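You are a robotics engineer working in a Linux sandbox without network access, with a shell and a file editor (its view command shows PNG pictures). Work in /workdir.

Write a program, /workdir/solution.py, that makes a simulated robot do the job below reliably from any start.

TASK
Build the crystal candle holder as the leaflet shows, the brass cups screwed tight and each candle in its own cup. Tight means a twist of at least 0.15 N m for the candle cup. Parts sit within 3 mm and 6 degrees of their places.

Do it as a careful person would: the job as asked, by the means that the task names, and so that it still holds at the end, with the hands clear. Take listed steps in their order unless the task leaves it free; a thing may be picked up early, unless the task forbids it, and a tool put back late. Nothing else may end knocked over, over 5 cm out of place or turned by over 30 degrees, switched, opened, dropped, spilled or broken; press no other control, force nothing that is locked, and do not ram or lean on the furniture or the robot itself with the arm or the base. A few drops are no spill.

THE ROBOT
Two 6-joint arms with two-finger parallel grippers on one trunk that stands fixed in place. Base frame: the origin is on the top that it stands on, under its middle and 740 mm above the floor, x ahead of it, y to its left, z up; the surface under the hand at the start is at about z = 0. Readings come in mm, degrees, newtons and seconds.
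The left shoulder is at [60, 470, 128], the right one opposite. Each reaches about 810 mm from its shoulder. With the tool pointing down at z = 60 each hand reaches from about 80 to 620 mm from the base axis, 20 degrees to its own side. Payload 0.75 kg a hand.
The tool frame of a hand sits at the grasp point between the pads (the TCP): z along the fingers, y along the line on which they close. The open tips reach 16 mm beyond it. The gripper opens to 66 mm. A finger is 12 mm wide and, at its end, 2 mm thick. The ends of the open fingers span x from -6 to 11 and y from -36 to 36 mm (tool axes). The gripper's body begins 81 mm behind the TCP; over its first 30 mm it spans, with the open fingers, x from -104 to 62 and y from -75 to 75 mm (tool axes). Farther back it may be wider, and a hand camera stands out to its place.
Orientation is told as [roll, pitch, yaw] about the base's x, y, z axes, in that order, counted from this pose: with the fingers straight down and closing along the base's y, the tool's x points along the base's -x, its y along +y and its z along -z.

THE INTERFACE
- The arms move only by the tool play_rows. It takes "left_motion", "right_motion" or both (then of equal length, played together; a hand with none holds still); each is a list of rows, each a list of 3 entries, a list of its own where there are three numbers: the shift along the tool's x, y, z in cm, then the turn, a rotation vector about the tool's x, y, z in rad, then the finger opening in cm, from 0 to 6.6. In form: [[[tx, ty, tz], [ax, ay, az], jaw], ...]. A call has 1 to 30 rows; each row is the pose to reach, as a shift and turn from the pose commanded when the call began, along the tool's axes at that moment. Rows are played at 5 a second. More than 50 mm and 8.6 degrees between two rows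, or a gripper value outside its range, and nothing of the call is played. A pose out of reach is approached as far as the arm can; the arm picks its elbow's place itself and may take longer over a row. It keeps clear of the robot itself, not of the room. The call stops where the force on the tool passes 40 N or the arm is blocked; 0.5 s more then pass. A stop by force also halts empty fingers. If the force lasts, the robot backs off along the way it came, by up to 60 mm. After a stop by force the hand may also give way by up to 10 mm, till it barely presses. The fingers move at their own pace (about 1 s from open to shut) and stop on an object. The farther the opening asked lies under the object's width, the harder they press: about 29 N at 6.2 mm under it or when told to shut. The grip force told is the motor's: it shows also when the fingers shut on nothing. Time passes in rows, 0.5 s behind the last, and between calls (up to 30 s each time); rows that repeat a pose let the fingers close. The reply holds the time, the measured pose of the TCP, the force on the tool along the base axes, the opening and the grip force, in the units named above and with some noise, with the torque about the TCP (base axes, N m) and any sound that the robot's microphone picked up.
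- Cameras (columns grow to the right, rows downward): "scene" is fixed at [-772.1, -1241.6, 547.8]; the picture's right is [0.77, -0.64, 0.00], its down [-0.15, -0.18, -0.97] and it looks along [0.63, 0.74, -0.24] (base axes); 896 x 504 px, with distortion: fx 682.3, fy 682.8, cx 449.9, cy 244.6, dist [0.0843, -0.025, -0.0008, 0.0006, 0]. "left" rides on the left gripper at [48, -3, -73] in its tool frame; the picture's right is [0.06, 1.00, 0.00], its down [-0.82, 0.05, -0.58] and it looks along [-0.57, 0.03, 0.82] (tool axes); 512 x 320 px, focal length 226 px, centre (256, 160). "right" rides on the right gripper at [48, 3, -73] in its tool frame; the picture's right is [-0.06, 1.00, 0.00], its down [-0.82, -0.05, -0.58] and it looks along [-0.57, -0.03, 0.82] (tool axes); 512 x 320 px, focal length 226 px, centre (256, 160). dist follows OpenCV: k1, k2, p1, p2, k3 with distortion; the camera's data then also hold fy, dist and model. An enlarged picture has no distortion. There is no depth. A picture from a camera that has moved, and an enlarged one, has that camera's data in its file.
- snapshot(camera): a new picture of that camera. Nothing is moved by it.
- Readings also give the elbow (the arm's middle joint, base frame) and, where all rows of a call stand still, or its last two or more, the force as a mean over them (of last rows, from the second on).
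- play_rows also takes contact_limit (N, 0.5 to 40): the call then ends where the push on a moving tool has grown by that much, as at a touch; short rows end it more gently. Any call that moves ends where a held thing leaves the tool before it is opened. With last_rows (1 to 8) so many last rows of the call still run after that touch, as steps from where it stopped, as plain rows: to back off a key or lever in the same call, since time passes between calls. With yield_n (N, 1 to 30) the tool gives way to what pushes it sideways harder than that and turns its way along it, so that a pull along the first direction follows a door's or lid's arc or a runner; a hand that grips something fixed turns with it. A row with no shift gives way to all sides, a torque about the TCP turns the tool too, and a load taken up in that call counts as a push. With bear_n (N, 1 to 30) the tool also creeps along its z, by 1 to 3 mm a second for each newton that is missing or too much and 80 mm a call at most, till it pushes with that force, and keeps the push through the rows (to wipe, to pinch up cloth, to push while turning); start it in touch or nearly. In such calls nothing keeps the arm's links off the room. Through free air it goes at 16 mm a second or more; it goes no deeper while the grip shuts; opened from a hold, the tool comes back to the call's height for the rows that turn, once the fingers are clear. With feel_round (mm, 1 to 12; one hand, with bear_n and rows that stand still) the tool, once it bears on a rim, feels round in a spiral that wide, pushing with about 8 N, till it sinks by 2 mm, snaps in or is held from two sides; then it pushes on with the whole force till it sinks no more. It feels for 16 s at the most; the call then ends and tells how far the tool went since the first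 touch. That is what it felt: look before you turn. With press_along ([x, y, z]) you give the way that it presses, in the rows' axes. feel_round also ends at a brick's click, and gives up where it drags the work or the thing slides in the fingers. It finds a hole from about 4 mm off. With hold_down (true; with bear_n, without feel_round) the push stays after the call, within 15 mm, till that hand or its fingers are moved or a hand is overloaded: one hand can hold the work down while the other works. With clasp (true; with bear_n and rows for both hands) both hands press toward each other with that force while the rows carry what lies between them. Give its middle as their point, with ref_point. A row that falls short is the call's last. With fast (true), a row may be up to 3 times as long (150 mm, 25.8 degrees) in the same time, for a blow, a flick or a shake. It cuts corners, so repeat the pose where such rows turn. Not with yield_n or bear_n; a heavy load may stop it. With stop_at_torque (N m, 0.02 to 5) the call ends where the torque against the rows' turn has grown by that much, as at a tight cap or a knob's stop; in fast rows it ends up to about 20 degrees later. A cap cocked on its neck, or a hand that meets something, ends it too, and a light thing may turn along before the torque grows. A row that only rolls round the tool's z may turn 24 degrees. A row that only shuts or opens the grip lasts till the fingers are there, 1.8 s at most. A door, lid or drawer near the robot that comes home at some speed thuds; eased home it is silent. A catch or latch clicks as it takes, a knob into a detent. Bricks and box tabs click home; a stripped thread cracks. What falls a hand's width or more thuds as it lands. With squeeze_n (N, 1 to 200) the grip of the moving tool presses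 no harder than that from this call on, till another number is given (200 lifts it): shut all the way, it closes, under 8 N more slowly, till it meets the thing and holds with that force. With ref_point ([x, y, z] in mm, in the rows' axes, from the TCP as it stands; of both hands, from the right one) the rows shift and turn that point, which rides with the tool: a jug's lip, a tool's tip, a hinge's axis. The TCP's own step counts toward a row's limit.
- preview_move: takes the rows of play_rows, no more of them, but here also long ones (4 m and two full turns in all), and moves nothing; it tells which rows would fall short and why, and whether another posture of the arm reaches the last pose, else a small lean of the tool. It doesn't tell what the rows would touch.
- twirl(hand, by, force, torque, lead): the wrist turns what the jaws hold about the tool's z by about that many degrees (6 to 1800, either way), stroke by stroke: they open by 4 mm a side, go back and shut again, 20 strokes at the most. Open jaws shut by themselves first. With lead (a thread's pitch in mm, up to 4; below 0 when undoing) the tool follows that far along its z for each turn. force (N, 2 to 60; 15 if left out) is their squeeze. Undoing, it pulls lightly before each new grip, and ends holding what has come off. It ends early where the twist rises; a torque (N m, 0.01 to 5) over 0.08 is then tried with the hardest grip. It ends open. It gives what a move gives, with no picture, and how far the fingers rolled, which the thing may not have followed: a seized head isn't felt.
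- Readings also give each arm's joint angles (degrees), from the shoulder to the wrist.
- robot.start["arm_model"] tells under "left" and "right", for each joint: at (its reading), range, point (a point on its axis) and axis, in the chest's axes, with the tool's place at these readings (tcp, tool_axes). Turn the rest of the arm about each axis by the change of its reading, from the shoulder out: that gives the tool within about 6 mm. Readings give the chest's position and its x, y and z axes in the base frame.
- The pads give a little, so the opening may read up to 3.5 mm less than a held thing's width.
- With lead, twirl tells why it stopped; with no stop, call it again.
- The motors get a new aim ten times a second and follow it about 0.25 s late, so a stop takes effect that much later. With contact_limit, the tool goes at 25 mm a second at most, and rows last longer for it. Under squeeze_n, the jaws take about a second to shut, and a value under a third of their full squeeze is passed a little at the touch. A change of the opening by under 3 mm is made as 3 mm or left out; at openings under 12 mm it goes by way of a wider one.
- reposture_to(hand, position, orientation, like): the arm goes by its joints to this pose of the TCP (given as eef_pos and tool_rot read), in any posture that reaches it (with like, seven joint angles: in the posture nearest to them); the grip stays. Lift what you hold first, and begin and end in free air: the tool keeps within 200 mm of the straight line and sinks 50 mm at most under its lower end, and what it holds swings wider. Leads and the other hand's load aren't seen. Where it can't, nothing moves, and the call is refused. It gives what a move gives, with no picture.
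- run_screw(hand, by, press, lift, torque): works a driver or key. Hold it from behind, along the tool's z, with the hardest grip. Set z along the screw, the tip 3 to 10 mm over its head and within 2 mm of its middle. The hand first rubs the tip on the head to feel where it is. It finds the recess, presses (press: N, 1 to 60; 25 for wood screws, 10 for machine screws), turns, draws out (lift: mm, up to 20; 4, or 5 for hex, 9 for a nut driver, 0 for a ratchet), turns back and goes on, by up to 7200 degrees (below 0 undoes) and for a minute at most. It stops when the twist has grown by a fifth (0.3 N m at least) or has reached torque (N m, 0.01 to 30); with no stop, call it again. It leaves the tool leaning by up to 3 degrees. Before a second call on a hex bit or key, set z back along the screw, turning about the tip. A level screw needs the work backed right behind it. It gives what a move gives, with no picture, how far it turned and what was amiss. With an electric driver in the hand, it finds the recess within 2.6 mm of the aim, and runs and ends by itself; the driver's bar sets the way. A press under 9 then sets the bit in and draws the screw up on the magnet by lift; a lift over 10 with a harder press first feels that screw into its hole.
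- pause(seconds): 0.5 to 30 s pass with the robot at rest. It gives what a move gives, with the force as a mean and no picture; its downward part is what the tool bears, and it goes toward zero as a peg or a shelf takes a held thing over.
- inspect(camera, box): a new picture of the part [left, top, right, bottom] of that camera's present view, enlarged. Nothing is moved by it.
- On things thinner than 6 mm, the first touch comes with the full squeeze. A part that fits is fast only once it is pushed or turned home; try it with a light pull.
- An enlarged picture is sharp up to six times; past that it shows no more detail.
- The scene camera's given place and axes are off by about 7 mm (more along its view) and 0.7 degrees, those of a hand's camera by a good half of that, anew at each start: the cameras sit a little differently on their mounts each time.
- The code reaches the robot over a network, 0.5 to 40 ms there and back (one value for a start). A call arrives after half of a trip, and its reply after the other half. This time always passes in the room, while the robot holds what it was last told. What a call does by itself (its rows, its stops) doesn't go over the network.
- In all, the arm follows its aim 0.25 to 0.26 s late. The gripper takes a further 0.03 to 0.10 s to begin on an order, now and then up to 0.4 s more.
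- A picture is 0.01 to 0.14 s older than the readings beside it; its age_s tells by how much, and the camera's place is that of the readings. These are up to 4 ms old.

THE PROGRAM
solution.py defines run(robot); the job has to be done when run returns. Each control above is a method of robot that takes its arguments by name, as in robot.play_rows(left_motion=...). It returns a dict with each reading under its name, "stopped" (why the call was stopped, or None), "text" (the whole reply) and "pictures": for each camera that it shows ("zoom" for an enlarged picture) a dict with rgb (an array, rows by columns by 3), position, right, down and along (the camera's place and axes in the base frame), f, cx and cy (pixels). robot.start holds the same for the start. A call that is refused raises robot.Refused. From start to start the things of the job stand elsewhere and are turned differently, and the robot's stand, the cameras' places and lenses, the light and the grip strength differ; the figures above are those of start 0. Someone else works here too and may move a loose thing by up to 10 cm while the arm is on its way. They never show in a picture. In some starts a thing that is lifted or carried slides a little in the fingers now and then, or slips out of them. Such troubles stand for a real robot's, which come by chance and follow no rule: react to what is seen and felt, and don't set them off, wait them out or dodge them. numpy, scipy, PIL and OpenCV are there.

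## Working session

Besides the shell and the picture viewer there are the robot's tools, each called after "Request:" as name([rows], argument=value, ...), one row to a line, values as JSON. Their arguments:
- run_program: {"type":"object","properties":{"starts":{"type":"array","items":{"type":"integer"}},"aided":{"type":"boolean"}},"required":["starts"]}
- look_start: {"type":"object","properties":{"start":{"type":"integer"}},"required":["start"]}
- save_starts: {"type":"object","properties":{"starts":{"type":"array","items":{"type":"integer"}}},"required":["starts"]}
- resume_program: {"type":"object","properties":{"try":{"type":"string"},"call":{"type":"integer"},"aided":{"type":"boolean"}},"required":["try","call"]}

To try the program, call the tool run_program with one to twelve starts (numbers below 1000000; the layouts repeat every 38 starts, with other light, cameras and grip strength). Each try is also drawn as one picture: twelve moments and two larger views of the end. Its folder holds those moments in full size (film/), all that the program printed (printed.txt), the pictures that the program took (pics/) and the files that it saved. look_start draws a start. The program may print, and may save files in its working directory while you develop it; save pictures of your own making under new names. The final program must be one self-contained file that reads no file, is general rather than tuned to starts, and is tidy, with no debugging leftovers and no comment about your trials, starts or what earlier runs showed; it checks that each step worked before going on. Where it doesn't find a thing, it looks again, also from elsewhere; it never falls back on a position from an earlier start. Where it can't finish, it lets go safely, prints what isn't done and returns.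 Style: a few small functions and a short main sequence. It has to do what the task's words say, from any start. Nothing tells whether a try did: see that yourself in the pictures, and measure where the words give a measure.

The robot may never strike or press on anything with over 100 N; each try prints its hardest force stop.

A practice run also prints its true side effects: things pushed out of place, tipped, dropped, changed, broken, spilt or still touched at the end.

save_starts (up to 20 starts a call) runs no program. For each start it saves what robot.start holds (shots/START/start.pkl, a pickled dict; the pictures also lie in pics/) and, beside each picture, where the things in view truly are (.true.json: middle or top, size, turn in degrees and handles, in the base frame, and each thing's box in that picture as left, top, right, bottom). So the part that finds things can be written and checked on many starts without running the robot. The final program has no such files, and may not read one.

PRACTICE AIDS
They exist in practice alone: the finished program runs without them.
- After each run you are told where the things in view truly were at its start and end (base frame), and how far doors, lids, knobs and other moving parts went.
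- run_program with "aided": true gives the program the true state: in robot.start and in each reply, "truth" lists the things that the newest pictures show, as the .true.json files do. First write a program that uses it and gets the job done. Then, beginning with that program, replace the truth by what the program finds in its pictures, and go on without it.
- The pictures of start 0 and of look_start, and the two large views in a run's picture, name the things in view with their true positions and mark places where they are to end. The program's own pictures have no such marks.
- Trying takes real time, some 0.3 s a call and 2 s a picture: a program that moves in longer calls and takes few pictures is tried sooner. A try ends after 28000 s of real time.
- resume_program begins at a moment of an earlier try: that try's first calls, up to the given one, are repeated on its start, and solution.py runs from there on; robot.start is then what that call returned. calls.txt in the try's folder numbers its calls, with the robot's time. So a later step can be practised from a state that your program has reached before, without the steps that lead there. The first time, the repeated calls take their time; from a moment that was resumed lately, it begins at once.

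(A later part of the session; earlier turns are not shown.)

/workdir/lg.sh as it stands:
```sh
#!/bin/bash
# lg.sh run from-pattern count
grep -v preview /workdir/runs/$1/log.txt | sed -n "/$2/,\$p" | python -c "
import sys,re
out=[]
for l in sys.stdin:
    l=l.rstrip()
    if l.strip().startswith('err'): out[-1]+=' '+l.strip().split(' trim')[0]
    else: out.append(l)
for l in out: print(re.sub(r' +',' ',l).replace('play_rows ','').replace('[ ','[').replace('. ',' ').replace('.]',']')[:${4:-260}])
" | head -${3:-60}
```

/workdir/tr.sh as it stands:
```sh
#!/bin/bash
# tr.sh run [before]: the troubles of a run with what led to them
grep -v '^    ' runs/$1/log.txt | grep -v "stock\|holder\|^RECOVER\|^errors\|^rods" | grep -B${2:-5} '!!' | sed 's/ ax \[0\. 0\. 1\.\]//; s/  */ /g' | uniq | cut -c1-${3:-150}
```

```bash
cd /workdir; cat src/b_arm.py; cat lab.py
```

```text
# ---------------------------------------------------------------- moving and looking

OPEN = 66.0
FRICTION, MOST_TRIM = rad([0.2, 0.5, 0.22, 0.08, 0.1, 0.15]), rad([0.6, 1.5, 1.5, 0.6, 0.8, 0.6])


class Trouble(Exception):
    """A step did not work out."""


def camera_mount(side):
    s = 1 if side == "left" else -1
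    axes = np.array([[0.0605 * s, 0.9982, 0], [-0.8165, 0.0495 * s, -0.5753], [-0.5743, 0.0348 * s, 0.8179]])
    return frame([47.7, -2.8 * s, -72.6], Rotation.from_matrix(axes.T).as_matrix())


def fingers(jaw):
    """The corners of cross sections of the two fingers, from the tip back, in the tool's axes."""
    sections = [(16, -5.5, 6, 0, 2), (-5, -12.5, 13, 2, 13), (-25, -20, 21, 4.5, 22), (-35, -24, 29, 6, 26),
                (-46, -25, 29, 7, 28), (-62, -21, 24, 7, 28)]
    corners = [[(x, jaw / 2 + y, z) for x in xs for y in (inner, outer)] for z, *xs, inner, outer in sections]
    return np.array([corners, np.multiply(corners, [1, -1, 1])])


class Picture:
    """A hand camera's picture, put together from one or more tiles, with the camera's calibrated pose."""

    def __init__(self, arm, tiles):
        first = tiles[0]
        self.side, self.q, self.jaw = arm.side, arm.read_joints(), arm.width()
        self.f, self.centre = first["f"], np.array([first["cx"], first["cy"]]) - 0.5
        corners = np.round([(first["cy"] - tile["cy"], first["cx"] - tile["cx"]) for tile in tiles]).astype(int)
        rows, columns = first["rgb"].shape[:2]
        self.rgb = np.zeros((*corners.max(0) + (rows, columns), 3), np.uint8)
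        self.seamless = np.zeros(self.rgb.shape[:2], np.uint8)
        for (v, u), tile in zip(corners, tiles):
            self.rgb[v:v + rows, u:u + columns] = tile["rgb"]
            self.seamless[v + 2:v + rows - 2, u + 2:u + columns - 2] = 1
        axes = Rotation.from_matrix(np.c_[first["right"], first["down"], first["along"]]).as_matrix()
        self.read = frame(first["position"], axes) @ inverse(camera_mount(arm.side))
        self.place(arm)

    def place(self, arm):
        self.tool = arm.corrected(self.read, self.q)
        self.pose = self.tool @ arm.mount()
        self.eye = self.pose[:3, 3]

    def project(self, points):
        c = (points - self.eye) @ self.pose[:3, :3]
        return c[..., :2] / np.maximum(c[..., 2:], 1e-3) * self.f + self.centre

    def rays(self, pixels):
        c = (np.asarray(pixels, float) - self.centre) / self.f
        return c @ self.pose[:3, :2].T + self.pose[:3, 2]

    def on_level(self, pixels, z):
        rays = self.rays(pixels)
        return self.eye + rays * (z - self.eye[2]) / rays[..., 2:]

    def clear(self):
        """Where the fingers do not block the view."""
        clear = self.seamless.copy()
        for finger in self.project(apply(self.tool, fingers(self.jaw))).astype(np.int32):
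            for piece in zip(finger, finger[1:]):
                cv2.fillConvexPoly(clear, cv2.convexHull(np.concatenate(piece)), 0)
        return cv2.erode(clear, np.ones((5, 5)), borderValue=0) > 0

    def shows(self, points):
        u, v = np.clip(self.project(points), 0, np.array(self.clear.shape[::-1]) - 1).astype(int).T
        return self.clear[v, u].T

    def edges(self):
        """Edges as pairs of bytes (angle: twice the gradient's, size: up to 1), at ever coarser scales."""
        colour = cv2.GaussianBlur(np.log(self.rgb.astype(np.float32) + 12), (0, 0), 1.0)
        gx, gy = (cv2.Sobel(colour, cv2.CV_32F, *order, scale=1 / 8) for order in ((1, 0), (0, 1)))
        field = np.dstack([(gx * gx - gy * gy).sum(2), (2 * gx * gy).sum(2)])
        size = norm(field, axis=-1)
        floor = 6 * np.median(size[self.clear]) + 1e-4
        levels = [field * (self.clear / (cv2.dilate(size, np.ones((5, 5))) + floor))[..., None]]
        for gain in (1.5, 1.7, 1.8, 1.8, 1.8):
            levels.append(gain * cv2.pyrDown(levels[-1]))
        return [np.clip(100 * level + 128.5, 0, 255).astype(np.uint8) for level in levels]

    def edges_at(self, pixels, blur):
        level = int(np.clip(np.round(np.log2(blur)), 0, len(self.edges) - 1))
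        places = (pixels / 2 ** level).astype(np.float32)
        values = cv2.remap(self.edges[level], places, None, cv2.INTER_LINEAR, borderValue=(128, 128))
        return ((values.astype(np.float32) - 128) / 100).view(np.complex64)[..., 0]


class Arm:
    """One arm. Poses are true ones: the calibration in `error` turns readings into them."""

    reading = None  # the robot's last reply, which tells of both arms

    def __init__(self, robot, side):
        self.robot, self.side, Arm.reading = robot, side, robot.start
        self.error = np.zeros(17)  # joint zeros, base shift, camera shift, camera turn, base tilt
        self.jaw, self.aim, self.held = OPEN, None, None
        self.heading, self.trim = np.zeros((2, 6))  # each joint's last direction, and what its command lacked

    def get(self, name):
        return np.array(self.reading[f"{self.side}_{name}"], float)

    def width(self):
        return float(self.get("grip_width"))

    def read_joints(self):
        return rad(np.delete(self.get("joint angles"), 2)) * SENSE[self.side]

    def read_pose(self):
        R = Rotation.from_euler("xyz", self.get("tool_rot"), degrees=True).as_matrix()
        return frame(self.get("eef_pos"), R @ DOWN)

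    def corrected(self, read, q):
        return self.pose_at(q) @ inverse(forward(self.side, q)) @ read

    def base(self):
        tilt, foot = turn(np.r_[self.error[15:], 0]), SHOULDER[self.side] * [1, 1, 0]
        return frame(foot - tilt @ foot + self.error[6:9], tilt)

    def mount(self):
        nominal = camera_mount(self.side)
        return frame(nominal[:3, 3] + self.error[9:12], turn(self.error[12:15]) @ nominal[:3, :3])

    def pose(self):
        return self.corrected(self.read_pose(), self.read_joints())

    def joints(self, T=None):
        """The joint readings at which the tool truly stands at T (default: where it is)."""
        T = self.pose() if T is None else T
        return solve(self.side, inverse(self.base()) @ T) - self.error[:6]

    def pose_at(self, q):
        return self.base() @ forward(self.side, q + self.error[:6])

    def ask(self, name, **arguments):
        try:
            return getattr(self.robot, name)(**arguments)
        except self.robot.Refused as refusal:
            raise Trouble(f"{name} was refused: {refusal}") from None

    def call(self, name, **arguments):
        Arm.reading = self.ask(name, **arguments)
        return self.reading["stopped"]

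    def anchor(self):
        """In free air: command the pose that holds the arm where it is, so that the command is known."""
        self.call("pause", seconds=0.5)
        q = self.read_joints()
        q = np.clip(q - sag(self.side, q), LOWEST - rad([4, 3, 2, 4, 4, 2]), HIGHEST + rad([4, 1, 2, 4, 0.5, 2]))
        self.aim, (self.heading, self.trim) = forward(self.side, q), np.zeros((2, 6))
        angles = Rotation.from_matrix(self.aim[:3, :3] @ DOWN).as_euler("xyz", degrees=True)
        with contextlib.suppress(Trouble):
            self.call("reposture_to", hand=self.side, position=self.aim[:3, 3].tolist(), orientation=angles.tolist(),
                      like=np.insert(np.degrees(q * SENSE[self.side]), 2, 0).tolist())

    def rows(self, aims):
        rows, last = [], np.zeros(3)
        for T in inverse(self.aim) @ aims:
            short = rotvec(T[:3, :3])
            last = min(short, short - 2 * np.pi * unit(short), key=lambda way: norm(way - last))
            rows.append([(T[:3, 3] / 10).tolist(), last.tolist(), self.jaw / 10])
        return {f"{self.side}_motion": rows}

    def play(self, aims, **options):
        """Command these poses, one a row. Tells whether the torque that was asked for has ended the move."""
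        for first in range(0, len(aims), 30):
            stopped = self.call("play_rows", **self.rows(aims[first:first + 30]), **options)
            self.aim = aims[first:first + 30][-1]
            if stopped or "out of reach" in self.reading["text"]:
                self.anchor()
                if "torque grew" in str(stopped):
                    return True
                raise Trouble(f"the {self.side} arm was stopped: {stopped or 'out of reach'}")
        return False

    def may_go(self, *legs):
        """Whether the robot, which keeps clear of its own body, would go through these joint readings."""
        way = [leg[i] for leg in legs for i in np.unique(np.linspace(0, len(leg) - 1, 30 // len(legs)).astype(int))]
        aims = [forward(self.side, q - sag(self.side, q)) for q in way]
        return "every row is in reach" in self.ask("preview_move", **self.rows(aims))["text"]

    def follow(self, way, step=35.0, **options):
        """Go through these joint readings, making up for sag, friction and the last errors."""
        here, command, aims = self.joints(), solve(self.side, self.aim), []
        for q in way:
            need = np.tanh((q - here) / rad(0.1))
            self.heading += np.abs(need) * (np.sign(need) - self.heading)
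            self.trim *= np.exp(-np.abs(q - here).max() / rad(40))
            goal = q - sag(self.side, q) + FRICTION * self.heading + self.trim
            goal[2] = max(goal[2], BEND + rad(4))
            aims += rows_between(self.side, command, goal, step)
            here, command = q, goal
        self.play(aims, **options)
        self.trim = np.clip(self.trim + 0.6 * (here - self.joints()), -MOST_TRIM, MOST_TRIM)

    def straight(self, T, step=35.0, **options):
        """Move the tool to T in a straight line."""
        self.follow(self.line(self.pose(), T, min(step, 15)), step, **options)

    def line(self, A, B, step=15.0):
        distance, turned = gap(A, B)
        count = int(max(distance / step, turned / 0.1)) + 1
        return [self.joints(between(A, B, (i + 1) / count)) for i in range(count)]

    def settle(self, T, within, step=8.0):
        """Move the tool to T and nudge it until it stands there or bears on something; sideways errors count most."""
        for _ in range(10):
            if norm((self.pose() - T)[:3, 3] * [1, 1, 0.5]) < within and gap(self.pose(), T)[1] < rad(2):
                return
            self.straight(T, step)
            if self.get("contact_force")[2] > 14:
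                return

    def roll(self, by, sink=0.0, **options):
        """Turn the tool about its own axis, with its command sunk along it so that it bears down."""
        steps = np.linspace(0, by, int(by / rad(8)) + 2)[1:]
        return self.play([self.aim @ frame(sink * UP, turn(step * UP)) for step in steps], **options)

    def eased(self, T):
        """T, leaned outward as far as it takes for the elbow to stay bent."""
        hinge = unit(np.cross(T[:3, 3] - SHOULDER[self.side], UP))
        leaned = (frame(T[:3, 3], turn(lean * hinge) @ T[:3, :3]) for lean in rad(np.arange(9)))
        return next((P for P in leaned if self.joints(P)[2] > rad(28)), T)

    def set_jaw(self, opening, **options):
        self.jaw = float(opening)
        self.play([self.aim], **options)

    def look(self, *boxes):
        replies = [self.ask("inspect", camera=self.side, box=[int(v) for v in box]) for box in boxes]
        return Picture(self, [reply["pictures"]["zoom"] for reply in replies])

    def look_around(self):
        """The upper two thirds of the camera's view, enlarged three times."""
        self.call("pause", seconds=0.5)
        return self.look(*[(x, y, x + 171, y + 107) for x in (0, 170, 341) for y in (0, 106)])

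    def look_at(self, point, radius):
        """An enlarged picture of what lies within radius of the point."""
        c = apply(inverse(self.pose() @ self.mount()), point)
        half = np.clip(225.7 * radius * norm(c) / max(c[2], 1) ** 2, 27, 160) * np.array([1.6, 1])
        middle = np.clip(225.7 * c[:2] / max(c[2], 1) + [256, 160], half, [512, 320] - half)
        return self.look(np.r_[middle - half, middle + half].round())


def rows_between(side, q0, q1, step):
    """Poses from q0 to q1 by the joints, near enough to each other to be rows."""
    for count in itertools.count(1):
        poses = [forward(side, q0 + (q1 - q0) * i / count) for i in range(count + 1)]
        gaps = np.array([gap(a, b) for a, b in zip(poses, poses[1:])])
        if gaps[:, 0].max() < max(step, 10) * 1.3 and gaps[:, 1].max() < 0.14:
            return poses[1:]




import pickle,time,os,glob
np.set_printoptions(precision=2,suppress=True,linewidth=200)
def dump(name,obj):
    def conv(o):
        if isinstance(o,Picture): return dict(PIC={k:(cv2.imencode('.png',v)[1] if k in('rgb','seamless') else v) for k,v in o.__dict__.items() if k not in('clear','edges')})
        if isinstance(o,Part): return dict(PART=(o.shape.name,o.centre,o.axis,o.score))
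        if isinstance(o,(list,tuple)): return [conv(x) for x in o]
        if isinstance(o,dict): return {k:conv(v) for k,v in o.items()}
        return o
    pickle.dump(conv(obj),open(name,'wb'))
NC=[0]; T0=time.time(); LOOKS=[]
def log(*a): open('log.txt','a').write(' '.join(map(str,a))+'\n')
def pp(p): return f'{p.shape.name} {p.centre.round(1)} ax {p.axis} s {p.score:.2f}'
class Counting:
    def __init__(s,r): s.r=r; s.start=r.start; s.Refused=r.Refused
    def __getattr__(s,n):
        def f(**k):
            NC[0]+=1; r=getattr(s.r,n)(**k)
            if n=='preview_move' and 'every row' not in r['text']: log('    preview',r['text'][:230].replace('\n',' '))
            return r
        return f
_call=Arm.call
def logged(self,name,**k):
    if 'feel_round' in k: log('FEEL')
    r=_call(self,name,**k); rows=k.get(self.side+'_motion',[])
    extra=[l for l in self.reading['text'].splitlines() if not l.startswith(('left_','right_','chest','time_s')) and 'joints allow' not in l]
    log(f"    #{NC[0]} t{self.reading['time_s']:.0f} {self.side[0]} {name} { {a:b for a,b in k.items() if 'motion' not in a and name!='reposture_to'} or ''} r{len(rows)} p{self.pose()[:3,3].round(1)} q{np.degrees(self.read_joints()).round()} F{self.get('contact_force')} M{self.get('wrist_torque')} w{self.width()} {extra or ''}")
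    return r
Arm.call=logged
def wrap(name,before=None,after=None):
    f=globals()[name]
    def g(*a,**k):
        if before: before(*a,**k)
        try: r=f(*a,**k)
        except Trouble as t:
            log(f'  !! {name}: {t}'); raise
        if after: after(r,*a,**k)
        return r
    globals()[name]=g
_look_at=Arm.look_at
def look_at(self,*a):
    p=_look_at(self,*a); p.n=NC[0]; LOOKS[:]=[p]; return p
Arm.look_at=look_at
def keep(tag,pics,**k):
    os.makedirs('looks',exist_ok=True); dump(f'looks/{pics[-1].n:04d}_{tag}.pkl',dict(pics=pics,**k))
def _bench(self,pictures,init=Bench.__init__):
    init(self,pictures); log('leaflet',self.leaflet[:3,3]-self.origin,np.degrees(rotvec(self.leaflet[:3,:3]))[2]); log('rods',[r.centre for r in self.rods.values()],'candles',{k:c.centre for k,c in self.candles.items()})
Bench.__init__=_bench
wrap('calibrate',before=lambda arm,pics:dump(f'views_{arm.side}.pkl',pics) if 0 else log('marks',sum(len(grid_marks(p)) for p in pics)))
wrap('align',before=lambda arms,pics:dump('survey.pkl',dict(V={a.side:[p for p in pics if p.side==a.side] for a in arms},err={a.side:a.error for a in arms})),after=lambda r,arms,pics:log('errors',[a.error.round(5).tolist() for a in arms]))
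wrap('calibrate',after=lambda r,*a:log('calibrate',round(r,3)))
def save_state(bench,arms,shape,*r):
    log('STEP',shape.name,*r,f'call {NC[0]} real {time.time()-T0:.0f}')
    os.makedirs('states',exist_ok=True)
    dump(f'states/{NC[0]}.pkl',dict(bench=bench.__dict__,arms=[{k:v for k,v in a.__dict__.items() if k!='robot'} for a in arms],step=(shape.name,)+r))
wrap('assemble',before=save_state)
wrap('choose',after=lambda r,*a:log(f'  plan {r[0].ease:.2f} {r[0].arm.side} {pp(r[0].part)} slant {np.degrees(angle(-r[0].pose[:3,2],r[0].part.axis)):.0f} -> {r[0].goal.centre.round(1)}'))
wrap('locate',before=lambda b,p,pics:keep('locate',pics,part=p,mat=b.mat),after=lambda r,b,p,pics:log(f'  locate {pp(r)} moved {r.centre-p.centre}'))
H=[0]
def _hand(r,arm):
    h,r=H[0],arm.held; keep('hand',LOOKS,held=h,out=r); log(f'  in hand {pp(r)} moved {r.centre-h.centre} {np.degrees(np.cross(h.axis,r.axis))} world {pp(r.moved(arm.pose()))}')
wrap('look_in_hand',before=lambda arm:H.__setitem__(0,arm.held),after=_hand)
def _seat(g,pics,*a,**k):
    r=fit_part(g,pics,freedom(1,.02) if g.shape is CANDLE else freedom([1,1,2],.03)); log(f'  seat {pp(r)} off {r.centre-g.centre}')
    if len(pics)==1: keep('seat',pics,goal=g,out=r)
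wrap('seated',before=_seat)
wrap('tighten',after=lambda r,*a:log('  tighten',r))
wrap('screw',before=lambda b,arms,rod:log('  screw',[(a.side,round(w[0],2),np.degrees(w[2]).round(),w[1] is not None and np.degrees(a.joints(w[1])).round()) for a in arms for w in [way_to_screw(b,a,b.stacks[rod][-1])]]))
for _n in('take','put','choose'): wrap(_n)
wrap('recover',before=lambda *a:log('RECOVER'))
_fh=Bench.follow_holder
def follow_holder(self,p):
    _fh(self,p); log('  holder',[r.centre for r in self.rods.values()])
Bench.follow_holder=follow_holder
_stock=Bench.take_stock
def take_stock(self,pics):
    dump(f'stock{NC[0]}.pkl',dict(pics=pics,bench=self.__dict__)) if NC[0]>170 and len(glob.glob('stock*'))<3 else 0
    _stock(self,pics)
    for s in STOCK:
        for p in self.loose(s): log('  stock',pp(p))
    for k,p in self.candles.items(): log('  stock',k,pp(p))
Bench.take_stock=take_stock
_follow=Arm.follow; CTRL=[]
def follow(self,way,*a,**k):
    _follow(self,way,*a,**k); e=(self.pose()-self.pose_at(way[-1]))[:3,3]
    log(f'          err {e.round(1)} trim {np.degrees(self.trim)}')
    if 0: open('ctrl.txt','a').write(repr([self.side,self.joints().tolist(),solve(self.side,self.aim).tolist(),self.heading.tolist(),list(map(float,way[-1])),self.held.shape.name if self.held else ''])+'\n')
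Arm.follow=follow
_run=run
def run(robot): _run(Counting(robot))
def restore(robot,path):
    S={s.name:s for s in STOCK}
    def conv(o):
        if isinstance(o,dict) and 'PART' in o:
            n,c,ax,sc=o['PART']; return Part(S[n] if n in S else min(RODS.values(),key=lambda r:abs(COLLAR_TOP-r.bottom-c[2])),c,ax,sc)
        if isinstance(o,list): return [conv(x) for x in o]
        if isinstance(o,dict): return {k:conv(v) for k,v in o.items()}
        return o
    D=conv(pickle.loads(path)); robot=Counting(robot); NC[0]=D.get('call',0)
    bench=Bench.__new__(Bench); bench.__dict__.update(D['bench'])
    arms=[Arm(robot,s) for s in SHOULDER]
    for a,d in zip(arms,D['arms']): a.__dict__.update(d)
    if not hasattr(bench,'slots'): bench.slots=[Part(CANDLE,bench.rack+n*45*Y) for n in(-1,0,1)]; bench.empty=[]
    bench.setbacks=0
    if not hasattr(bench,'leaflet'): bench.leaflet=frame(bench.rods['tall'].centre*[1,1,0]+[122,8,0])
    if not hasattr(bench,'origin'): bench.origin=bench.rods['tall'].centre.copy()
    return bench,arms
```

```bash
cd /workdir; ./tr.sh 035_start153 8; ls runs/035_start153 runs/035_start153/film | head -40
```

```text
 locate cup [ 152.1 -130.4 17. ] s 0.52 moved [-0.78 0.42 0.11]
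 locate cup [ 152.2 -130.4 17. ] s 0.52 moved [ 0.09 0.01 -0.01]
 in hand cup [ 2.6 -0.3 13.2] ax [-0.42 0. -0.91] s 0.45 moved [-0.57 -0.34 -0.02] [ 0.03 -0.21 -0.01] world cup [348.1 25.8 238.8] ax [-0.01 -0.01 1.
 seat cup [347.8 25.7 213. ] ax [-0. -0. 1.] s 0.44 off [ 0.65 0.09 -0.05]
 screw [('left', np.float64(0.39), np.float64(230.0), array([ -56., 43., 24., -4., 110., -115.])), ('right', 0.0, np.float64(0.0), False)]
 seat cup [348. 25.5 212.4] ax [ 0. -0. 1.] s 0.49 off [ 0.77 -0.09 2.95]
 tighten True
 seat cup [345.2 24. 211.8] ax [-0.03 0.02 1. ] s 0.24 off [-2.03 -1.6 2.32]
 !! screw: the cup is not in its place
 seat cup [380. 60.1 209.6] ax [0. 0.03 1. ] s 0.03 off [-0.8 0.67 -1.61]
 plan 0.42 left cup [422.9 328.1 14.7] ax [-0.08 1. 0. ] s 0.16 slant 55 -> [380.8 59.4 213. ]
 !! locate: a cup is not where it was seen
 !! take: a cup is not where it was seen
 seat cup [350.8 98.8 211.2] ax [-0.02 0.06 1. ] s 0.04 off [-0.71 1.08 -0.08]
 plan 0.65 left cup [452.2 324.6 23.9] ax [-0.91 0.4 0. ] s 0.20 slant 55 -> [351.5 97.7 213. ]
 !! locate: 
 !! take: 
 plan 0.90 left cup [445.6 315.7 20.9] ax [ 0.44 -0.12 0.89] s 0.31 slant 25 -> [351.5 97.7 213. ]
 !! locate: 
 !! take: 
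 plan 0.58 left cup [444.2 322.7 15.2] ax [0.4 0.92 0. ] s 0.31 slant 55 -> [351.5 97.7 213. ]
 !! locate: a cup is not where it was seen
 !! take: a cup is not where it was seen
 seat cup [343.7 114.9 215.4] ax [ 0.01 -0.02 1. ] s 0.06 off [ 3.56 -1.68 4.15]
 !! choose: no cup is within reach
 seat cup [378.3 163.4 211.4] ax [-0.02 -0.07 1. ] s 0.02 off [-1.22 0.69 0.14]
 plan 0.30 left cup [600.2 341.6 15.5] ax [0.46 0.89 0. ] s 0.10 slant 105 -> [210. 100. 23.9]
 !! locate: a cup is not where it was seen
 !! take: a cup is not where it was seen
 seat cup [353.3 195.4 210.7] ax [-0.03 -0.05 1. ] s 0.02 off [-0.42 -4.1 -0.51]
 !! choose: no cup is within reach
 seat cup [359.2 219.3 210.3] ax [0.03 0. 1. ] s 0.04 off [-0.37 0.2 -0.92]
 !! assemble: the cup could not be put on the tall rod
runs/035_start153:
calls.txt
film
film.png
log.txt
looks
pics
printed.txt
solution.py
states
stock1190.pkl
stock1393.pkl
stock993.pkl
survey.pkl

runs/035_start153/film:
00_0s.png
01_53s.png
02_116s.png
03_201s.png
04_308s.png
05_424s.png
06_653s.png
07_850s.png
08_1048s.png
09_1312s.png
10_1545s.png
11_1837s.png
```

```bash
cd /workdir; cat runs/035_start153/printed.txt | head -50; ./lg.sh 035_start153 "STEP cup tall" 400 200 2>/dev/null | sed -n '/screw \[/,$p' | head -90
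```

```text
the cup is not in its place
the left arm was stopped: stopped in row 4 (left hand): the force on the tool passed its limit at 40 N (the readings are from after the stop); the commanded pose is now the measured one
the left arm was stopped: stopped in row 10 (left hand): the force on the tool passed its limit at 40 N (the readings are from after the stop); the commanded pose is now the measured one
a cup is not where it was seen
a cup is not where it was seen
no cup is within reach
a cup is not where it was seen
no cup is within reach
the cup could not be put on the tall rod
Not done: cup on the tall rod, candle on the short rod, candle on the medium rod, candle on the tall rod
 screw [('left', np.float64(0.39), np.float64(230.0), array([-56., 43., 24., -4., 110., -115])), ('right', 0.0, np.float64(0.0), False)]
 #723 t924 r r15 p[342 -471.3 316.9] q[0 -15 90 -0 100 -0] F[2.8 -0.4 2.9] M[0.01 -0.05 0.12] w43.7 err [-1.7 -0.2 3.2]
 #725 t927 l r15 p[344.9 25.7 260 ] q[-56 35 32 -4 103 -114] F[-2.3 3.8 -2.4] M[0.05 0.01 -0.01] w44.5 err [-2.3 0 0.5]
 seat cup [348 25.5 212.4] ax [0 -0 1] s 0.49 off [0.77 -0.09 2.95]
 #727 t928 l r2 p[349 26.5 252.4] q[-56 36 31 -4 104 -115] F[-4.4 6.9 -3.8] M[0 -0.05 -0.03] w44.5 err [1.1 1 0.9]
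 #728 t929 l r1 p[349 26.9 228.1] q[-56 43 24 -4 111 -115] F[-3.2 5.7 -3.2] M[-0.01 0.02 -0.02] w44.5 err [1.1 1.3 0.6]
 #729 t930 l r1 p[349.3 25.9 228.9] q[-56 44 21 -4 112 -115] F[-4.3 5.9 -2.7] M[-0.02 -0.04 -0.08] w44.5 err [1.4 0.3 1.4]
 #730 t931 l r1 p[349.6 24.3 227.7] q[-56 43 23 -4 110 -115] F[5.1 -5.9 2.2] M[0 -0.01 -0.02] w44.5 err [1.7 -1.2 0.2]
 #731 t931 l r1 p[346 27.1 228.9] q[-56 42 24 -4 111 -115] F[-2.9 4.2 -2.3] M[0 -0.02 -0.01] w44.5 err [-1.9 1.6 1.4]
 #732 t932 l r1 p[348.1 23.9 225.7] q[-56 43 24 -4 110 -115] F[-0.3 -0.8 0.7] M[-0.06 0 0 ] w44.5 err [0.1 -1.7 -1.8]
 #733 t933 l r1 p[346.4 26.2 231 ] q[-56 43 23 -4 111 -115] F[-4.8 5.6 -3.5] M[-0.03 -0.04 0 ] w44.5 err [-1.5 0.7 3.5]
 #734 t934 l r1 p[348.8 23.3 217 ] q[-56 44 24 -4 110 -115] F[4.3 -7.5 3 ] M[0.01 0.01 0.04] w44.5 err [0.9 -2.2 -10.5]
 #735 t935 l r3 p[347.8 26.4 237.1] q[-56 43 22 -4 112 -115] F[2.6 -4.8 2.5] M[0.06 0.01 -0.03] w44.5 err [-0.1 0.8 9.6]
 #736 t936 l r3 p[348.5 24.8 222.2] q[-56 44 23 -4 111 -115] F[3.2 -4.1 1.4] M[0.03 -0.02 0.02] w44.5 err [0.5 -0.7 -5.3]
 #737 t937 l r2 p[347.7 25.6 226.8] q[-56 43 23 -4 111 -115] F[3.1 -5.5 2 ] M[0.02 0.01 0.06] w44.5 err [-0.3 0.1 -0.7]
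 #738 t938 l {'squeeze_n': 16} r1 p[350.7 25.4 228.6] q[-56 43 23 -4 110 -115] F[6.4 -9.6 3.1] M[-0.07 0.03 0.04] w28.9
 #739 t945 l {'stop_at_torque': 0.12} r29 p[347.3 24.7 227 ] q[-56 40 28 -4 108 115] F[0.6 -0.7 -0.6] M[-0.18 0.02 0.03] w28.9
 #740 t946 l r1 p[347.7 25.9 227 ] q[-56 41 28 -4 108 115] F[3.6 -5.4 2.1] M[-0.02 0.03 0.03] w43.7
 #741 t952 l r29 p[347.4 26.5 230.1] q[-56 43 23 -4 111 -115] F[-3.8 6.4 -3.8] M[-0.01 -0.02 -0.01] w43.7 err [-0.6 0.9 2.6]
 #742 t953 l r1 p[349.1 23.3 221.5] q[-56 44 24 -4 110 -115] F[3.9 -5.1 2.8] M[0.06 -0.03 -0.04] w43.7 err [1.2 -2.3 -6 ]
 #743 t954 l r2 p[346 28.2 240 ] q[-56 42 22 -4 112 -115] F[-3.8 6.1 -2.8] M[-0.01 -0.05 -0.03] w43.7 err [-1.9 2.6 12.5]
 #744 t955 l r4 p[349.9 23.3 216.8] q[-56 43 25 -4 109 -115] F[4.3 -6.5 4.4] M[0.01 0.03 0.03] w43.7 err [1.9 -2.2 -10.7]
 #745 t956 l r3 p[347 27.4 236.3] q[-56 42 22 -4 111 -115] F[0.3 -2.9 1.2] M[0.03 0.02 0.05] w43.7 err [-1 1.9 8.8]
 #746 t957 l r3 p[347.9 25.5 221.4] q[-56 43 25 -4 110 -115] F[-3.4 4.8 -2.3] M[-0.02 -0.02 0.01] w43.7 err [-0 -0.1 -6.1]
 #747 t958 l r2 p[348.1 25.8 230.3] q[-56 44 21 -4 112 -115] F[-3.4 6.1 -3 ] M[-0.03 -0.03 -0.01] w43.7 err [0.1 0.3 2.8]
 #748 t959 l r1 p[348.7 24.1 228.2] q[-56 43 23 -4 111 -115] F[5.1 -7.2 1.9] M[0.05 0.01 -0.06] w43.7 err [0.8 -1.5 0.7]
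 #749 t960 l r1 p[348 24.9 225.3] q[-56 43 24 -4 110 -115] F[4.9 -8.4 2.9] M[0.03 -0.01 -0.02] w43.7 err [0 -0.6 -2.2]
 #750 t960 l r1 p[346.3 28.5 239.2] q[-56 42 23 -4 111 -115] F[-3.4 5.6 -3.6] M[-0.09 0.01 -0.02] w43.7 err [-1.7 3 11.7]
 #751 t962 l r4 p[348.3 26 218.9] q[-56 42 26 -4 110 -115] F[-1.7 3.8 -2.1] M[0.07 0.01 -0.02] w43.7 err [0.3 0.5 -8.6]
 #752 t963 l {'squeeze_n': 16} r1 p[350 24.7 218.8] q[-56 43 25 -4 110 -115] F[-2.2 3.6 -0.2] M[-0.15 -0.17 0.05] w29.6
 #753 t969 l {'stop_at_torque': 0.12} r29 p[348.3 24.6 217.8] q[-56 42 28 -4 108 115] F[1.2 -3.3 7.6] M[-0.01 0.07 0.06] w29.3
 #754 t970 l r1 p[348.2 24.8 217.5] q[-56 42 28 -4 108 115] F[0 -1.3 0.7] M[0.02 -0.03 0.07] w43.3
 #755 t977 l r29 p[347.4 25.6 227.6] q[-56 42 24 -4 110 -114] F[-3.7 5.4 -2.9] M[-0.04 -0.05 -0.01] w43.3 err [-0.5 0.1 0.1]
 #756 t978 l {'squeeze_n': 16} r1 p[350 24.2 223.9] q[-56 43 24 -4 110 -115] F[5.3 -6.7 3.6] M[0.13 0.09 -0.02] w29.3
 #757 t988 l {'stop_at_torque': 0.12} r29 p[349.2 25 222.3] q[-56 41 28 -4 108 115] F[-0.5 1.2 -1.1] M[0.08 0.02 0.06] w28.9
 #758 t989 l r1 p[348.7 26.3 223.5] q[-56 41 27 -4 108 115] F[-1.2 1.8 -1.7] M[-0.02 0.03 0.04] w43.7
 #759 t995 l r29 p[347.5 26.2 231.1] q[-56 43 23 -4 111 -115] F[-3.8 6.2 -2.6] M[-0.05 -0.06 -0.09] w43.7 err [-0.5 0.7 3.6]
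 #760 t996 l r1 p[348.8 23.9 221 ] q[-56 43 24 -4 110 -115] F[-0.7 1.6 -2 ] M[-0.1 -0.02 0.01] w43.7 err [0.8 -1.6 -6.5]
 #761 t997 l r2 p[348.4 25.2 231.4] q[-56 43 22 -4 111 -115] F[3.6 -5 2.2] M[-0.02 0.03 0.02] w43.7 err [0.5 -0.3 3.9]
 #762 t998 l r1 p[348.2 25.5 226.3] q[-56 43 24 -4 110 -115] F[5.3 -7.1 2.6] M[0.03 0.06 0.01] w43.7 err [0.2 -0.1 -1.2]
 #763 t999 l {'squeeze_n': 16} r1 p[351 26.9 232.6] q[-56 42 24 -4 110 -115] F[-0.1 3.4 -1.6] M[-0.09 0.12 -0.01] w29.6
 #764 t1009 l {'stop_at_torque': 0.12} r29 p[348.8 25.5 230.6] q[-56 41 27 -4 108 115] F[0.1 1 0 ] M[-0.2 0.03 0.04] w28.9
 #765 t1010 l r1 p[346.8 28.1 228.6] q[-56 40 28 -4 108 115] F[-1.5 2.3 -2.1] M[0 -0.04 0.04] w43.7
 #766 t1016 l r29 p[347 25.7 229 ] q[-56 42 24 -4 111 -115] F[-3.1 5.9 -2.8] M[0.01 -0.05 -0.01] w43.7 err [-1 0.2 1.5]
 #767 t1017 l r1 p[347.6 26.2 229.2] q[-56 43 23 -4 111 -115] F[-3.8 6.8 -2.6] M[-0.07 -0.01 -0.08] w43.7 err [-0.4 0.6 1.7]
 #768 t1019 l {'squeeze_n': 16} r1 p[349.5 23.8 222.5] q[-56 44 23 -4 111 -115] F[4.7 -6.2 4.1] M[0.05 0.11 -0.01] w29.6
 #769 t1027 l {'stop_at_torque': 0.12} r29 p[348.8 25.1 221.2] q[-56 42 27 -4 108 67] F[3.1 -6 6.9] M[0.07 0.1 -0.15] w29.6 ['stopped in row 24 (left hand): the torque grew by the amount asked; the co
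 #770 t1028 l pause {'seconds': 0.5} r0 p[348.8 25.1 221.1] q[-56 42 27 -4 108 67] F[4.1 -5 5.8] M[0.14 0.1 -0.17] w29.6
 #771 t1029 l reposture_to r0 p[348.6 25.3 221.1] q[-56 41 28 -4 108 67] F[-4.4 5.8 -2.1] M[-0.18 -0.12 0.01] w29.6
 #772 t1030 l r1 p[349.6 23.8 217.5] q[-56 42 28 -4 108 67] F[4.7 -7.9 3 ] M[0.06 0.01 0.03] w43.7
 #773 t1035 l r23 p[348.6 23 221.3] q[-56 44 23 -4 110 -115] F[4.2 -7.2 2.9] M[0.05 0.01 0 ] w43.7 err [0.6 -2.5 -6.2]
 #774 t1036 l r2 p[347.2 26.3 233.6] q[-56 43 23 -4 111 -115] F[4.4 -6.5 2.5] M[0 0.07 0 ] w43.7 err [-0.8 0.7 6.1]
 #775 t1036 l r2 p[348.3 24.6 223 ] q[-56 43 24 -4 110 -115] F[3.1 -6.4 2.3] M[0 0 0.04] w43.7 err [0.3 -0.9 -4.5]
 #776 t1038 l r2 p[347 27.4 234.3] q[-56 42 23 -4 111 -115] F[-0.1 0.1 -1.6] M[-0.1 0.01 0.01] w43.7 err [-1 1.8 6.8]
 #777 t1038 l r2 p[347 25.7 227.1] q[-56 42 25 -4 110 -115] F[-4.3 6 -2 ] M[-0.02 -0.04 0.1 ] w43.7 err [-0.9 0.2 -0.4]
 #778 t1040 l {'squeeze_n': 200} r1 p[348.8 23.7 221.5] q[-56 43 24 -4 110 -115] F[-3.2 2.2 -3.3] M[-0.26 -0.14 0.06] w29.3
 #779 t1040 l r1 p[348.8 23.7 221.5] q[-56 43 24 -4 110 -112] F[3.3 -7.5 4 ] M[0.22 0.1 0.25] w29.3
 #780 t1041 l r1 p[348.7 23.8 221.4] q[-56 43 24 -4 110 -109] F[4.3 -8 5.5] M[0.17 0.01 0.24] w29.3
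 #781 t1042 l r1 p[348.6 23.8 221.4] q[-56 43 24 -4 110 -106] F[-3.5 2.4 -0.7] M[-0.28 -0.06 0.22] w29.3
 #782 t1043 l r1 p[348.4 23.9 221.3] q[-56 43 24 -4 110 -103] F[3 -8.5 5.9] M[0.2 0.19 0.26] w29.3
 #783 t1044 l r1 p[348.5 24.1 221.3] q[-56 43 24 -4 110 -101] F[-4.1 4.9 -2.8] M[-0.24 -0.22 0.31] w29.3
 #784 t1045 l r1 p[348.4 24.2 221.5] q[-56 43 24 -4 110 -100] F[2.7 -3.9 2.1] M[0.04 0.05 0.03] w44.1
 tighten True
 #785 t1045 l r1 p[348.4 24.2 221.5] q[-56 43 24 -4 110 -100] F[2.3 -4.1 1.3] M[0.05 0.04 -0.01] w44.1
 #786 t1047 l r7 p[340.1 28.9 220.1] q[-56 48 15 -5 118 -100] F[7.4 -14.8 -10.9] M[-0.45 -0.27 -0.03] w46.4 err [0.2 -9.2 -35.8]
 seat cup [345.2 24 211.8] ax [-0.03 0.02 1 ] s 0.24 off [-2.03 -1.6 2.32]
 !! screw: the cup is not in its place
RECOVER
 #788 t1048 l pause {'seconds': 0.5} r0 p[339.6 28.8 219.4] q[-57 48 16 -5 118 -100] F[5 -12.2 -12.3] M[-0.6 -0.35 -0.02] w46.4
 #789 t1049 l reposture_to r0 p[343.1 28.8 213.9] q[-56 47 19 -5 116 -100] F[6.2 -10.3 3.5] M[-0.08 -0.07 0.02] w45.2
 #790 t1050 r pause {'seconds': 0.5} r0 p[339.4 -472.8 316.9] q[-0 -16 90 -0 100 0] F[0.2 -0.2 0.3] M[0.01 -0.02 0.01] w43.7
 #791 t1051 r reposture_to r0 p[339 -472.7 316.8] q[-0 -16 90 -0 100 0] F[-1 0 -1.8] M[0.03 -0.07 0.04] w43.7
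 #793 t1054 l r17 p[347.9 41.3 205.7] q[-55 41 31 -5 110 -95] F[-2.3 5.1 -1.4] M[-0.14 -0.04 0.02] w44.8 ['stops so far: 1, the hardest at 40 N', 'stopped in row 4 (left hand): the force on the tool p
 #794 t1054 l pause {'seconds': 0.5} r0 p[349.2 39.4 211.7] q[-55 41 30 -5 110 -95] F[4.5 -5.8 6.9] M[-0.17 -0.09 0.02] w44.8 ['stops so far: 1, the hardest at 40 N']
 #795 t1055 l reposture_to r0 p[349.4 39.3 211.9] q[-55 42 29 -5 111 -95] F[3.2 -2.8 -0.4] M[0.12 0.08 0.02] w44.1 ['stops so far: 1, the hardest at 40 N']
 #796 t1056 l pause {'seconds': 0.5} r0 p[349.4 39.1 211.9] q[-55 41 30 -5 110 -95] F[2.2 -2.6 0.5] M[0.07 0 0 ] w44.1 ['stops so far: 1, the hardest at 40 N']
 #797 t1057 l reposture_to r0 p[349.4 39.1 211.9] q[-55 41 30 -5 110 -95] F[1.3 -2.8 -0.3] M[0.05 -0.03 0.02] w44.1 ['stops so far: 1, the hardest at 40 N']
 #798 t1058 r pause {'seconds': 0.5} r0 p[339 -472.7 316.9] q[-0 -16 90 -0 100 0] F[-0.4 -0.5 0.5] M[0.04 0.02 -0.03] w43.7 ['stops so far: 1, the hardest at 40 N']
 #799 t1059 r reposture_to r0 p[338.9 -472.7 316.9] q[-0 -16 90 -0 100 0] F[-0.4 -0.4 -0.4] M[-0.01 -0.05 0.02] w43.7 ['stops so far: 1, the hardest at 40 N']
 #801 t1061 l r15 p[442.8 276 242.6] q[-26 18 63 -3 104 -44] F[-5.2 2.4 -4.9] M[0.29 0.12 0.27] w44.1 ['stops so far: 2, the hardest at 40 N', 'stopped in row 10 (left hand): the force on the tool pas
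 #802 t1062 l pause {'seconds': 0.5} r0 p[443.1 276.1 242.7] q[-26 19 62 -3 104 -44] F[-2 0.2 -3.4] M[0.29 0.18 0.29] w44.5 ['stops so far: 2, the hardest at 40 N']
 #803 t1063 l reposture_to r0 p[443.2 276.1 242.7] q[-26 19 62 -3 104 -44] F[1.3 -0.6 -0.3] M[0.25 0.28 0.14] w44.1 ['stops so far: 2, the hardest at 40 N']
 #804 t1064 l pause {'seconds': 0.5} r0 p[443.4 276.1 242.7] q[-26 19 62 -3 104 -44] F[1.5 -0.8 -0.8] M[0.23 0.28 0.17] w44.1 ['stops so far: 2, the hardest at 40 N']
 #805 t1065 l reposture_to r0 p[443.4 276 242.7] q[-26 19 62 -3 104 -44] F[1.8 0.2 -0.3] M[0.25 0.29 0.18] w44.1 ['stops so far: 2, the hardest at 40 N']
 #806 t1066 r pause {'seconds': 0.5} r0 p[338.9 -472.7 317.1] q[-0 -16 90 -0 100 0] F[-0.4 0.3 -0.1] M[-0.04 0.06 0 ] w43.7 ['stops so far: 2, the hardest at 40 N']
 #807 t1066 r reposture_to r0 p[338.8 -472.7 317.1] q[-0 -16 90 -0 100 0] F[-0.6 -0.4 -0.4] M[0.01 -0.04 0 ] w43.7 ['stops so far: 2, the hardest at 40 N']
 #809 t1069 l r8 p[343 471.2 313.2] q[-0 -16 91 0 99 -0] F[3.3 -0.9 2.8] M[-0.02 0.05 0.11] w44.1 ['stops so far: 2, the hardest at 40 N'] err [-1.3 -1.7 0.7]
 #811 t1073 l r21 p[359.9 358.7 334.2] q[-6 -14 87 -24 94 -153] F[-3.1 0.4 -2.8] M[0.05 -0.04 -0.04] w44.1 ['stops so far: 2, the hardest at 40 N'] err [0.6 -0.4 -2.3]
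 #812 t1074 l pause {'seconds': 0.5} r0 p[360 358.8 334.3] q[-6 -14 87 -24 94 -153] F[-2.6 0.8 -3 ] M[0.03 0.01 -0.06] w44.1 ['stops so far: 2, the hardest at 40 N']
 #820 t1078 l r12 p[232.8 161.7 249 ] q[-53 -13 102 -17 72 -115] F[1.9 -1 2.5] M[0.02 0.09 0 ] w44.1 ['stops so far: 2, the hardest at 40 N'] err [2.9 -1.8 0.8]
```

View /workdir/runs/035_start153/film.png

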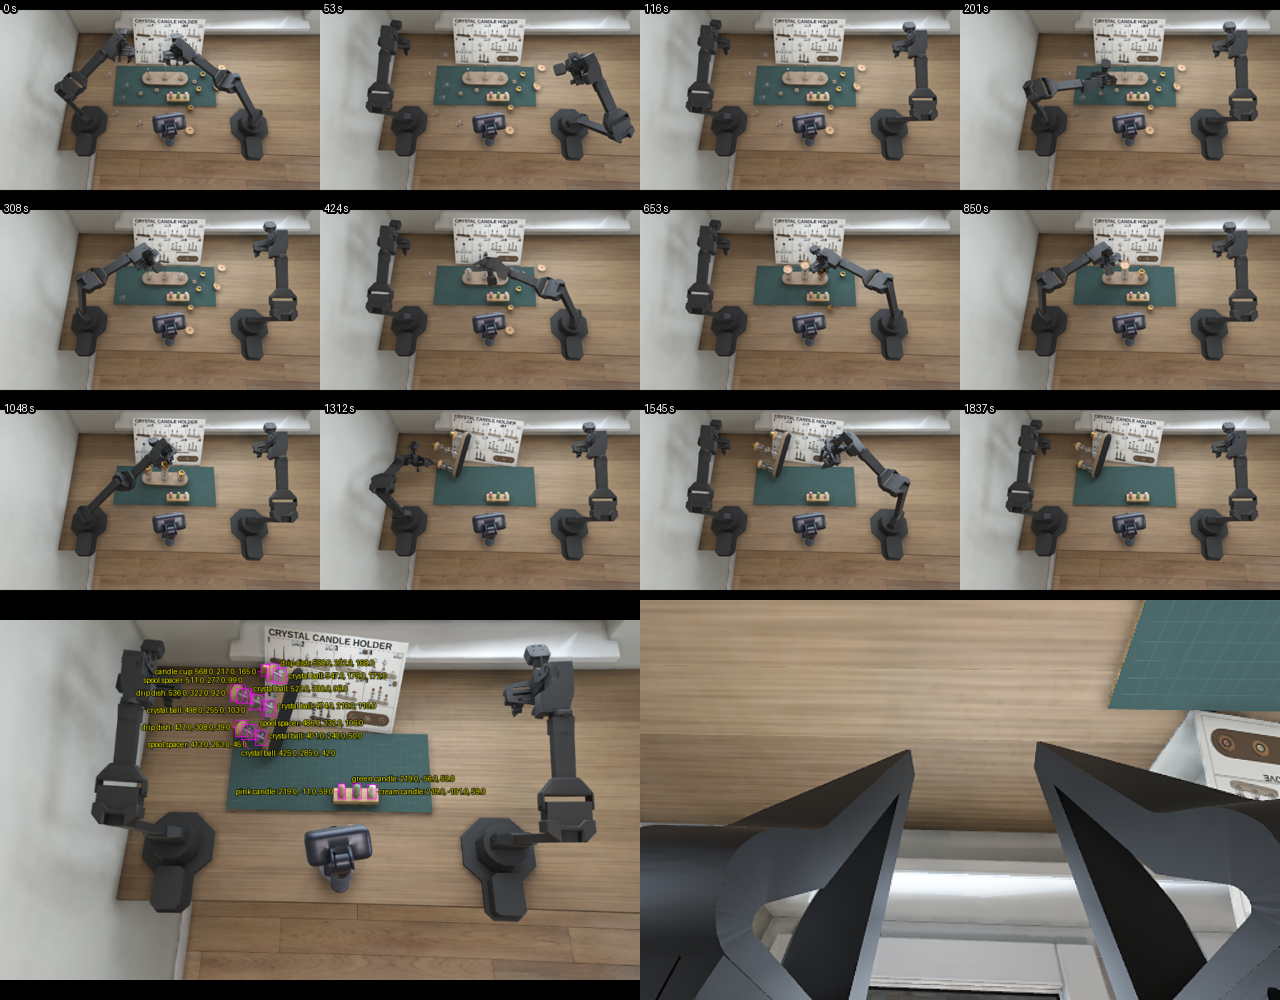

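```bash
cd /workdir; ls runs/035_start153/looks | tail -22; cat vh.py; cat src/a_kin.py
```

```text
0529_locate.pkl
0535_hand.pkl
0548_seat.pkl
0551_seat.pkl
0611_seat.pkl
0619_locate.pkl
0621_locate.pkl
0628_hand.pkl
0645_seat.pkl
0650_seat.pkl
0691_seat.pkl
0700_locate.pkl
0702_locate.pkl
0708_hand.pkl
0721_seat.pkl
0726_seat.pkl
0787_seat.pkl
1000_locate.pkl
1197_locate.pkl
1200_locate.pkl
1203_locate.pkl
1602_locate.pkl
from dev import *
ims=[]
for f in sys.argv[1:]:
    D=load(f); p=D['pics'][-1]
    parts=[D[k].moved(p.tool) for k in('out',) if k in D] if 'hand' in f else [D.get('out') or D['part']]
    ims+=[bgr(p),draw(p,parts,fing=True)]
cv2.imwrite('v/m.png',np.vstack([np.hstack([cv2.resize(i,(800,500)) for i in ims[k:k+2]]) for k in range(0,len(ims),2)]))
import collections
import contextlib
import functools
import itertools

import cv2
import numpy as np
from scipy import ndimage, optimize
from scipy.spatial.transform import Rotation

# ---------------------------------------------------------------- geometry (mm, radians)

X, Y, UP = np.eye(3)
DOWN = np.diag([-1.0, 1.0, -1.0])
rad = np.radians
norm = np.linalg.norm


def unit(v):
    return v / np.maximum(norm(v, axis=-1, keepdims=True), 1e-9)


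def turn(rotvec):
    return cv2.Rodrigues(np.asarray(rotvec, float))[0]


def rotvec(R):
    return Rotation.from_matrix(R).as_rotvec()


def angle(a, b):
    return np.arccos(np.clip(unit(a) @ unit(b), -1, 1))


def swing(a, b):
    """The shortest rotation that takes direction a to direction b."""
    axis = np.cross(a, b)
    return turn(unit(axis if norm(axis) > 1e-6 else across(a)[0]) * angle(a, b))


def across(axis):
    """Two unit vectors square to the axis and to each other."""
    u = unit(np.cross(axis, X if abs(axis[0]) < 0.8 else Y))
    return u, np.cross(axis, u)


def frame(position, R=np.eye(3)):
    T = np.eye(4)
    T[:3, :3], T[:3, 3] = R, position
    return T


def apply(T, points):
    return np.asarray(points) @ T[:3, :3].T + T[:3, 3]


def inverse(T):
    return frame(-T[:3, 3] @ T[:3, :3], T[:3, :3].T)


def shifted(T, by):
    return frame(T[:3, 3] + by, T[:3, :3])


def between(A, B, share):
    R = A[:3, :3] @ turn(share * rotvec(A[:3, :3].T @ B[:3, :3]))
    return frame(A[:3, 3] + share * (B[:3, 3] - A[:3, 3]), R)


def gap(A, B):
    """Distance and angle between two poses."""
    cosine = (np.trace(A[:3, :3].T @ B[:3, :3]) - 1) / 2
    return norm(A[:3, 3] - B[:3, 3]), np.arccos(np.clip(cosine, -1, 1))


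# ---------------------------------------------------------------- the arms' kinematics

UPPER, FORE, HAND, BEND = 305.85, 300.0, 199.85, rad(11.227)
SHOULDER = {"left": np.array([60.0, 470, 128]), "right": np.array([60.0, -470, 128])}
SENSE = {"left": np.array([-1, 1, 1, -1, 1, -1]), "right": np.ones(6)}
LOWEST, HIGHEST = rad([-170, -100, 19, -170, 8, -172]), rad([170, 68, 175, 170, 125, 172])


def chain(side, q):
    """Tool pose, and a point on and the direction of each joint's axis."""
    waist = turn(q[0] * UP)
    shoulder = SHOULDER[side]
    elbow = shoulder + UPPER * (waist @ turn((q[1] + BEND) * Y))[:, 2]
    fore = waist @ turn((q[1] + q[2]) * Y)
    wrist = elbow + FORE * fore[:, 2]
    pitch = fore @ turn(q[3] * UP) @ turn(q[4] * Y)
    R = pitch @ turn(q[5] * UP)
    points = np.array([shoulder, shoulder, elbow, wrist, wrist, wrist])
    axes = np.array([UP, waist[:, 1], waist[:, 1], fore[:, 2], pitch[:, 1], R[:, 2]])
    return frame(wrist + HAND * R[:, 2], R), points, axes


def forward(side, q):
    return chain(side, q)[0]


def solve(side, T):
    """Joint angles for a tool pose; beyond reach, those of the stretched arm."""
    w = T[:3, 3] - HAND * T[:3, 2] - SHOULDER[side]
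    d = np.clip(norm(w), 20, UPPER + FORE - 1e-6)
    waist, lean = np.arctan2(w[1], w[0]), np.arctan2(norm(w[:2]), w[2])
    upper = lean - np.arccos((UPPER ** 2 + d * d - FORE ** 2) / (2 * UPPER * d))
    fore = lean + np.arccos((FORE ** 2 + d * d - UPPER ** 2) / (2 * FORE * d))
    M = (turn(waist * UP) @ turn(fore * Y)).T @ T[:3, :3]
    return np.array([waist, upper - BEND, fore - upper + BEND, np.arctan2(M[1, 2], M[0, 2]),
                     np.arccos(np.clip(M[2, 2], -1, 1)), np.arctan2(M[2, 1], -M[2, 0])])


def sag(side, q):
    """How far the soft joints hang below their command."""
    T, points, axes = chain(side, q)
    loads = [(0.8, points[1:3].mean(0), 2), (0.7, points[2:4].mean(0), 3),
             (0.8, points[3] + 80 * T[:3, 2], 6)]
    torque = np.zeros(6)
    for mass, centre, joints in loads:
        levers = np.cross(centre - points[:joints], -9.81e-3 * mass * UP)
        torque[:joints] += (levers * axes[:joints]).sum(1)
    return torque * rad([0, 0.19, 0.19, 1.0, 1.0, 0])
```

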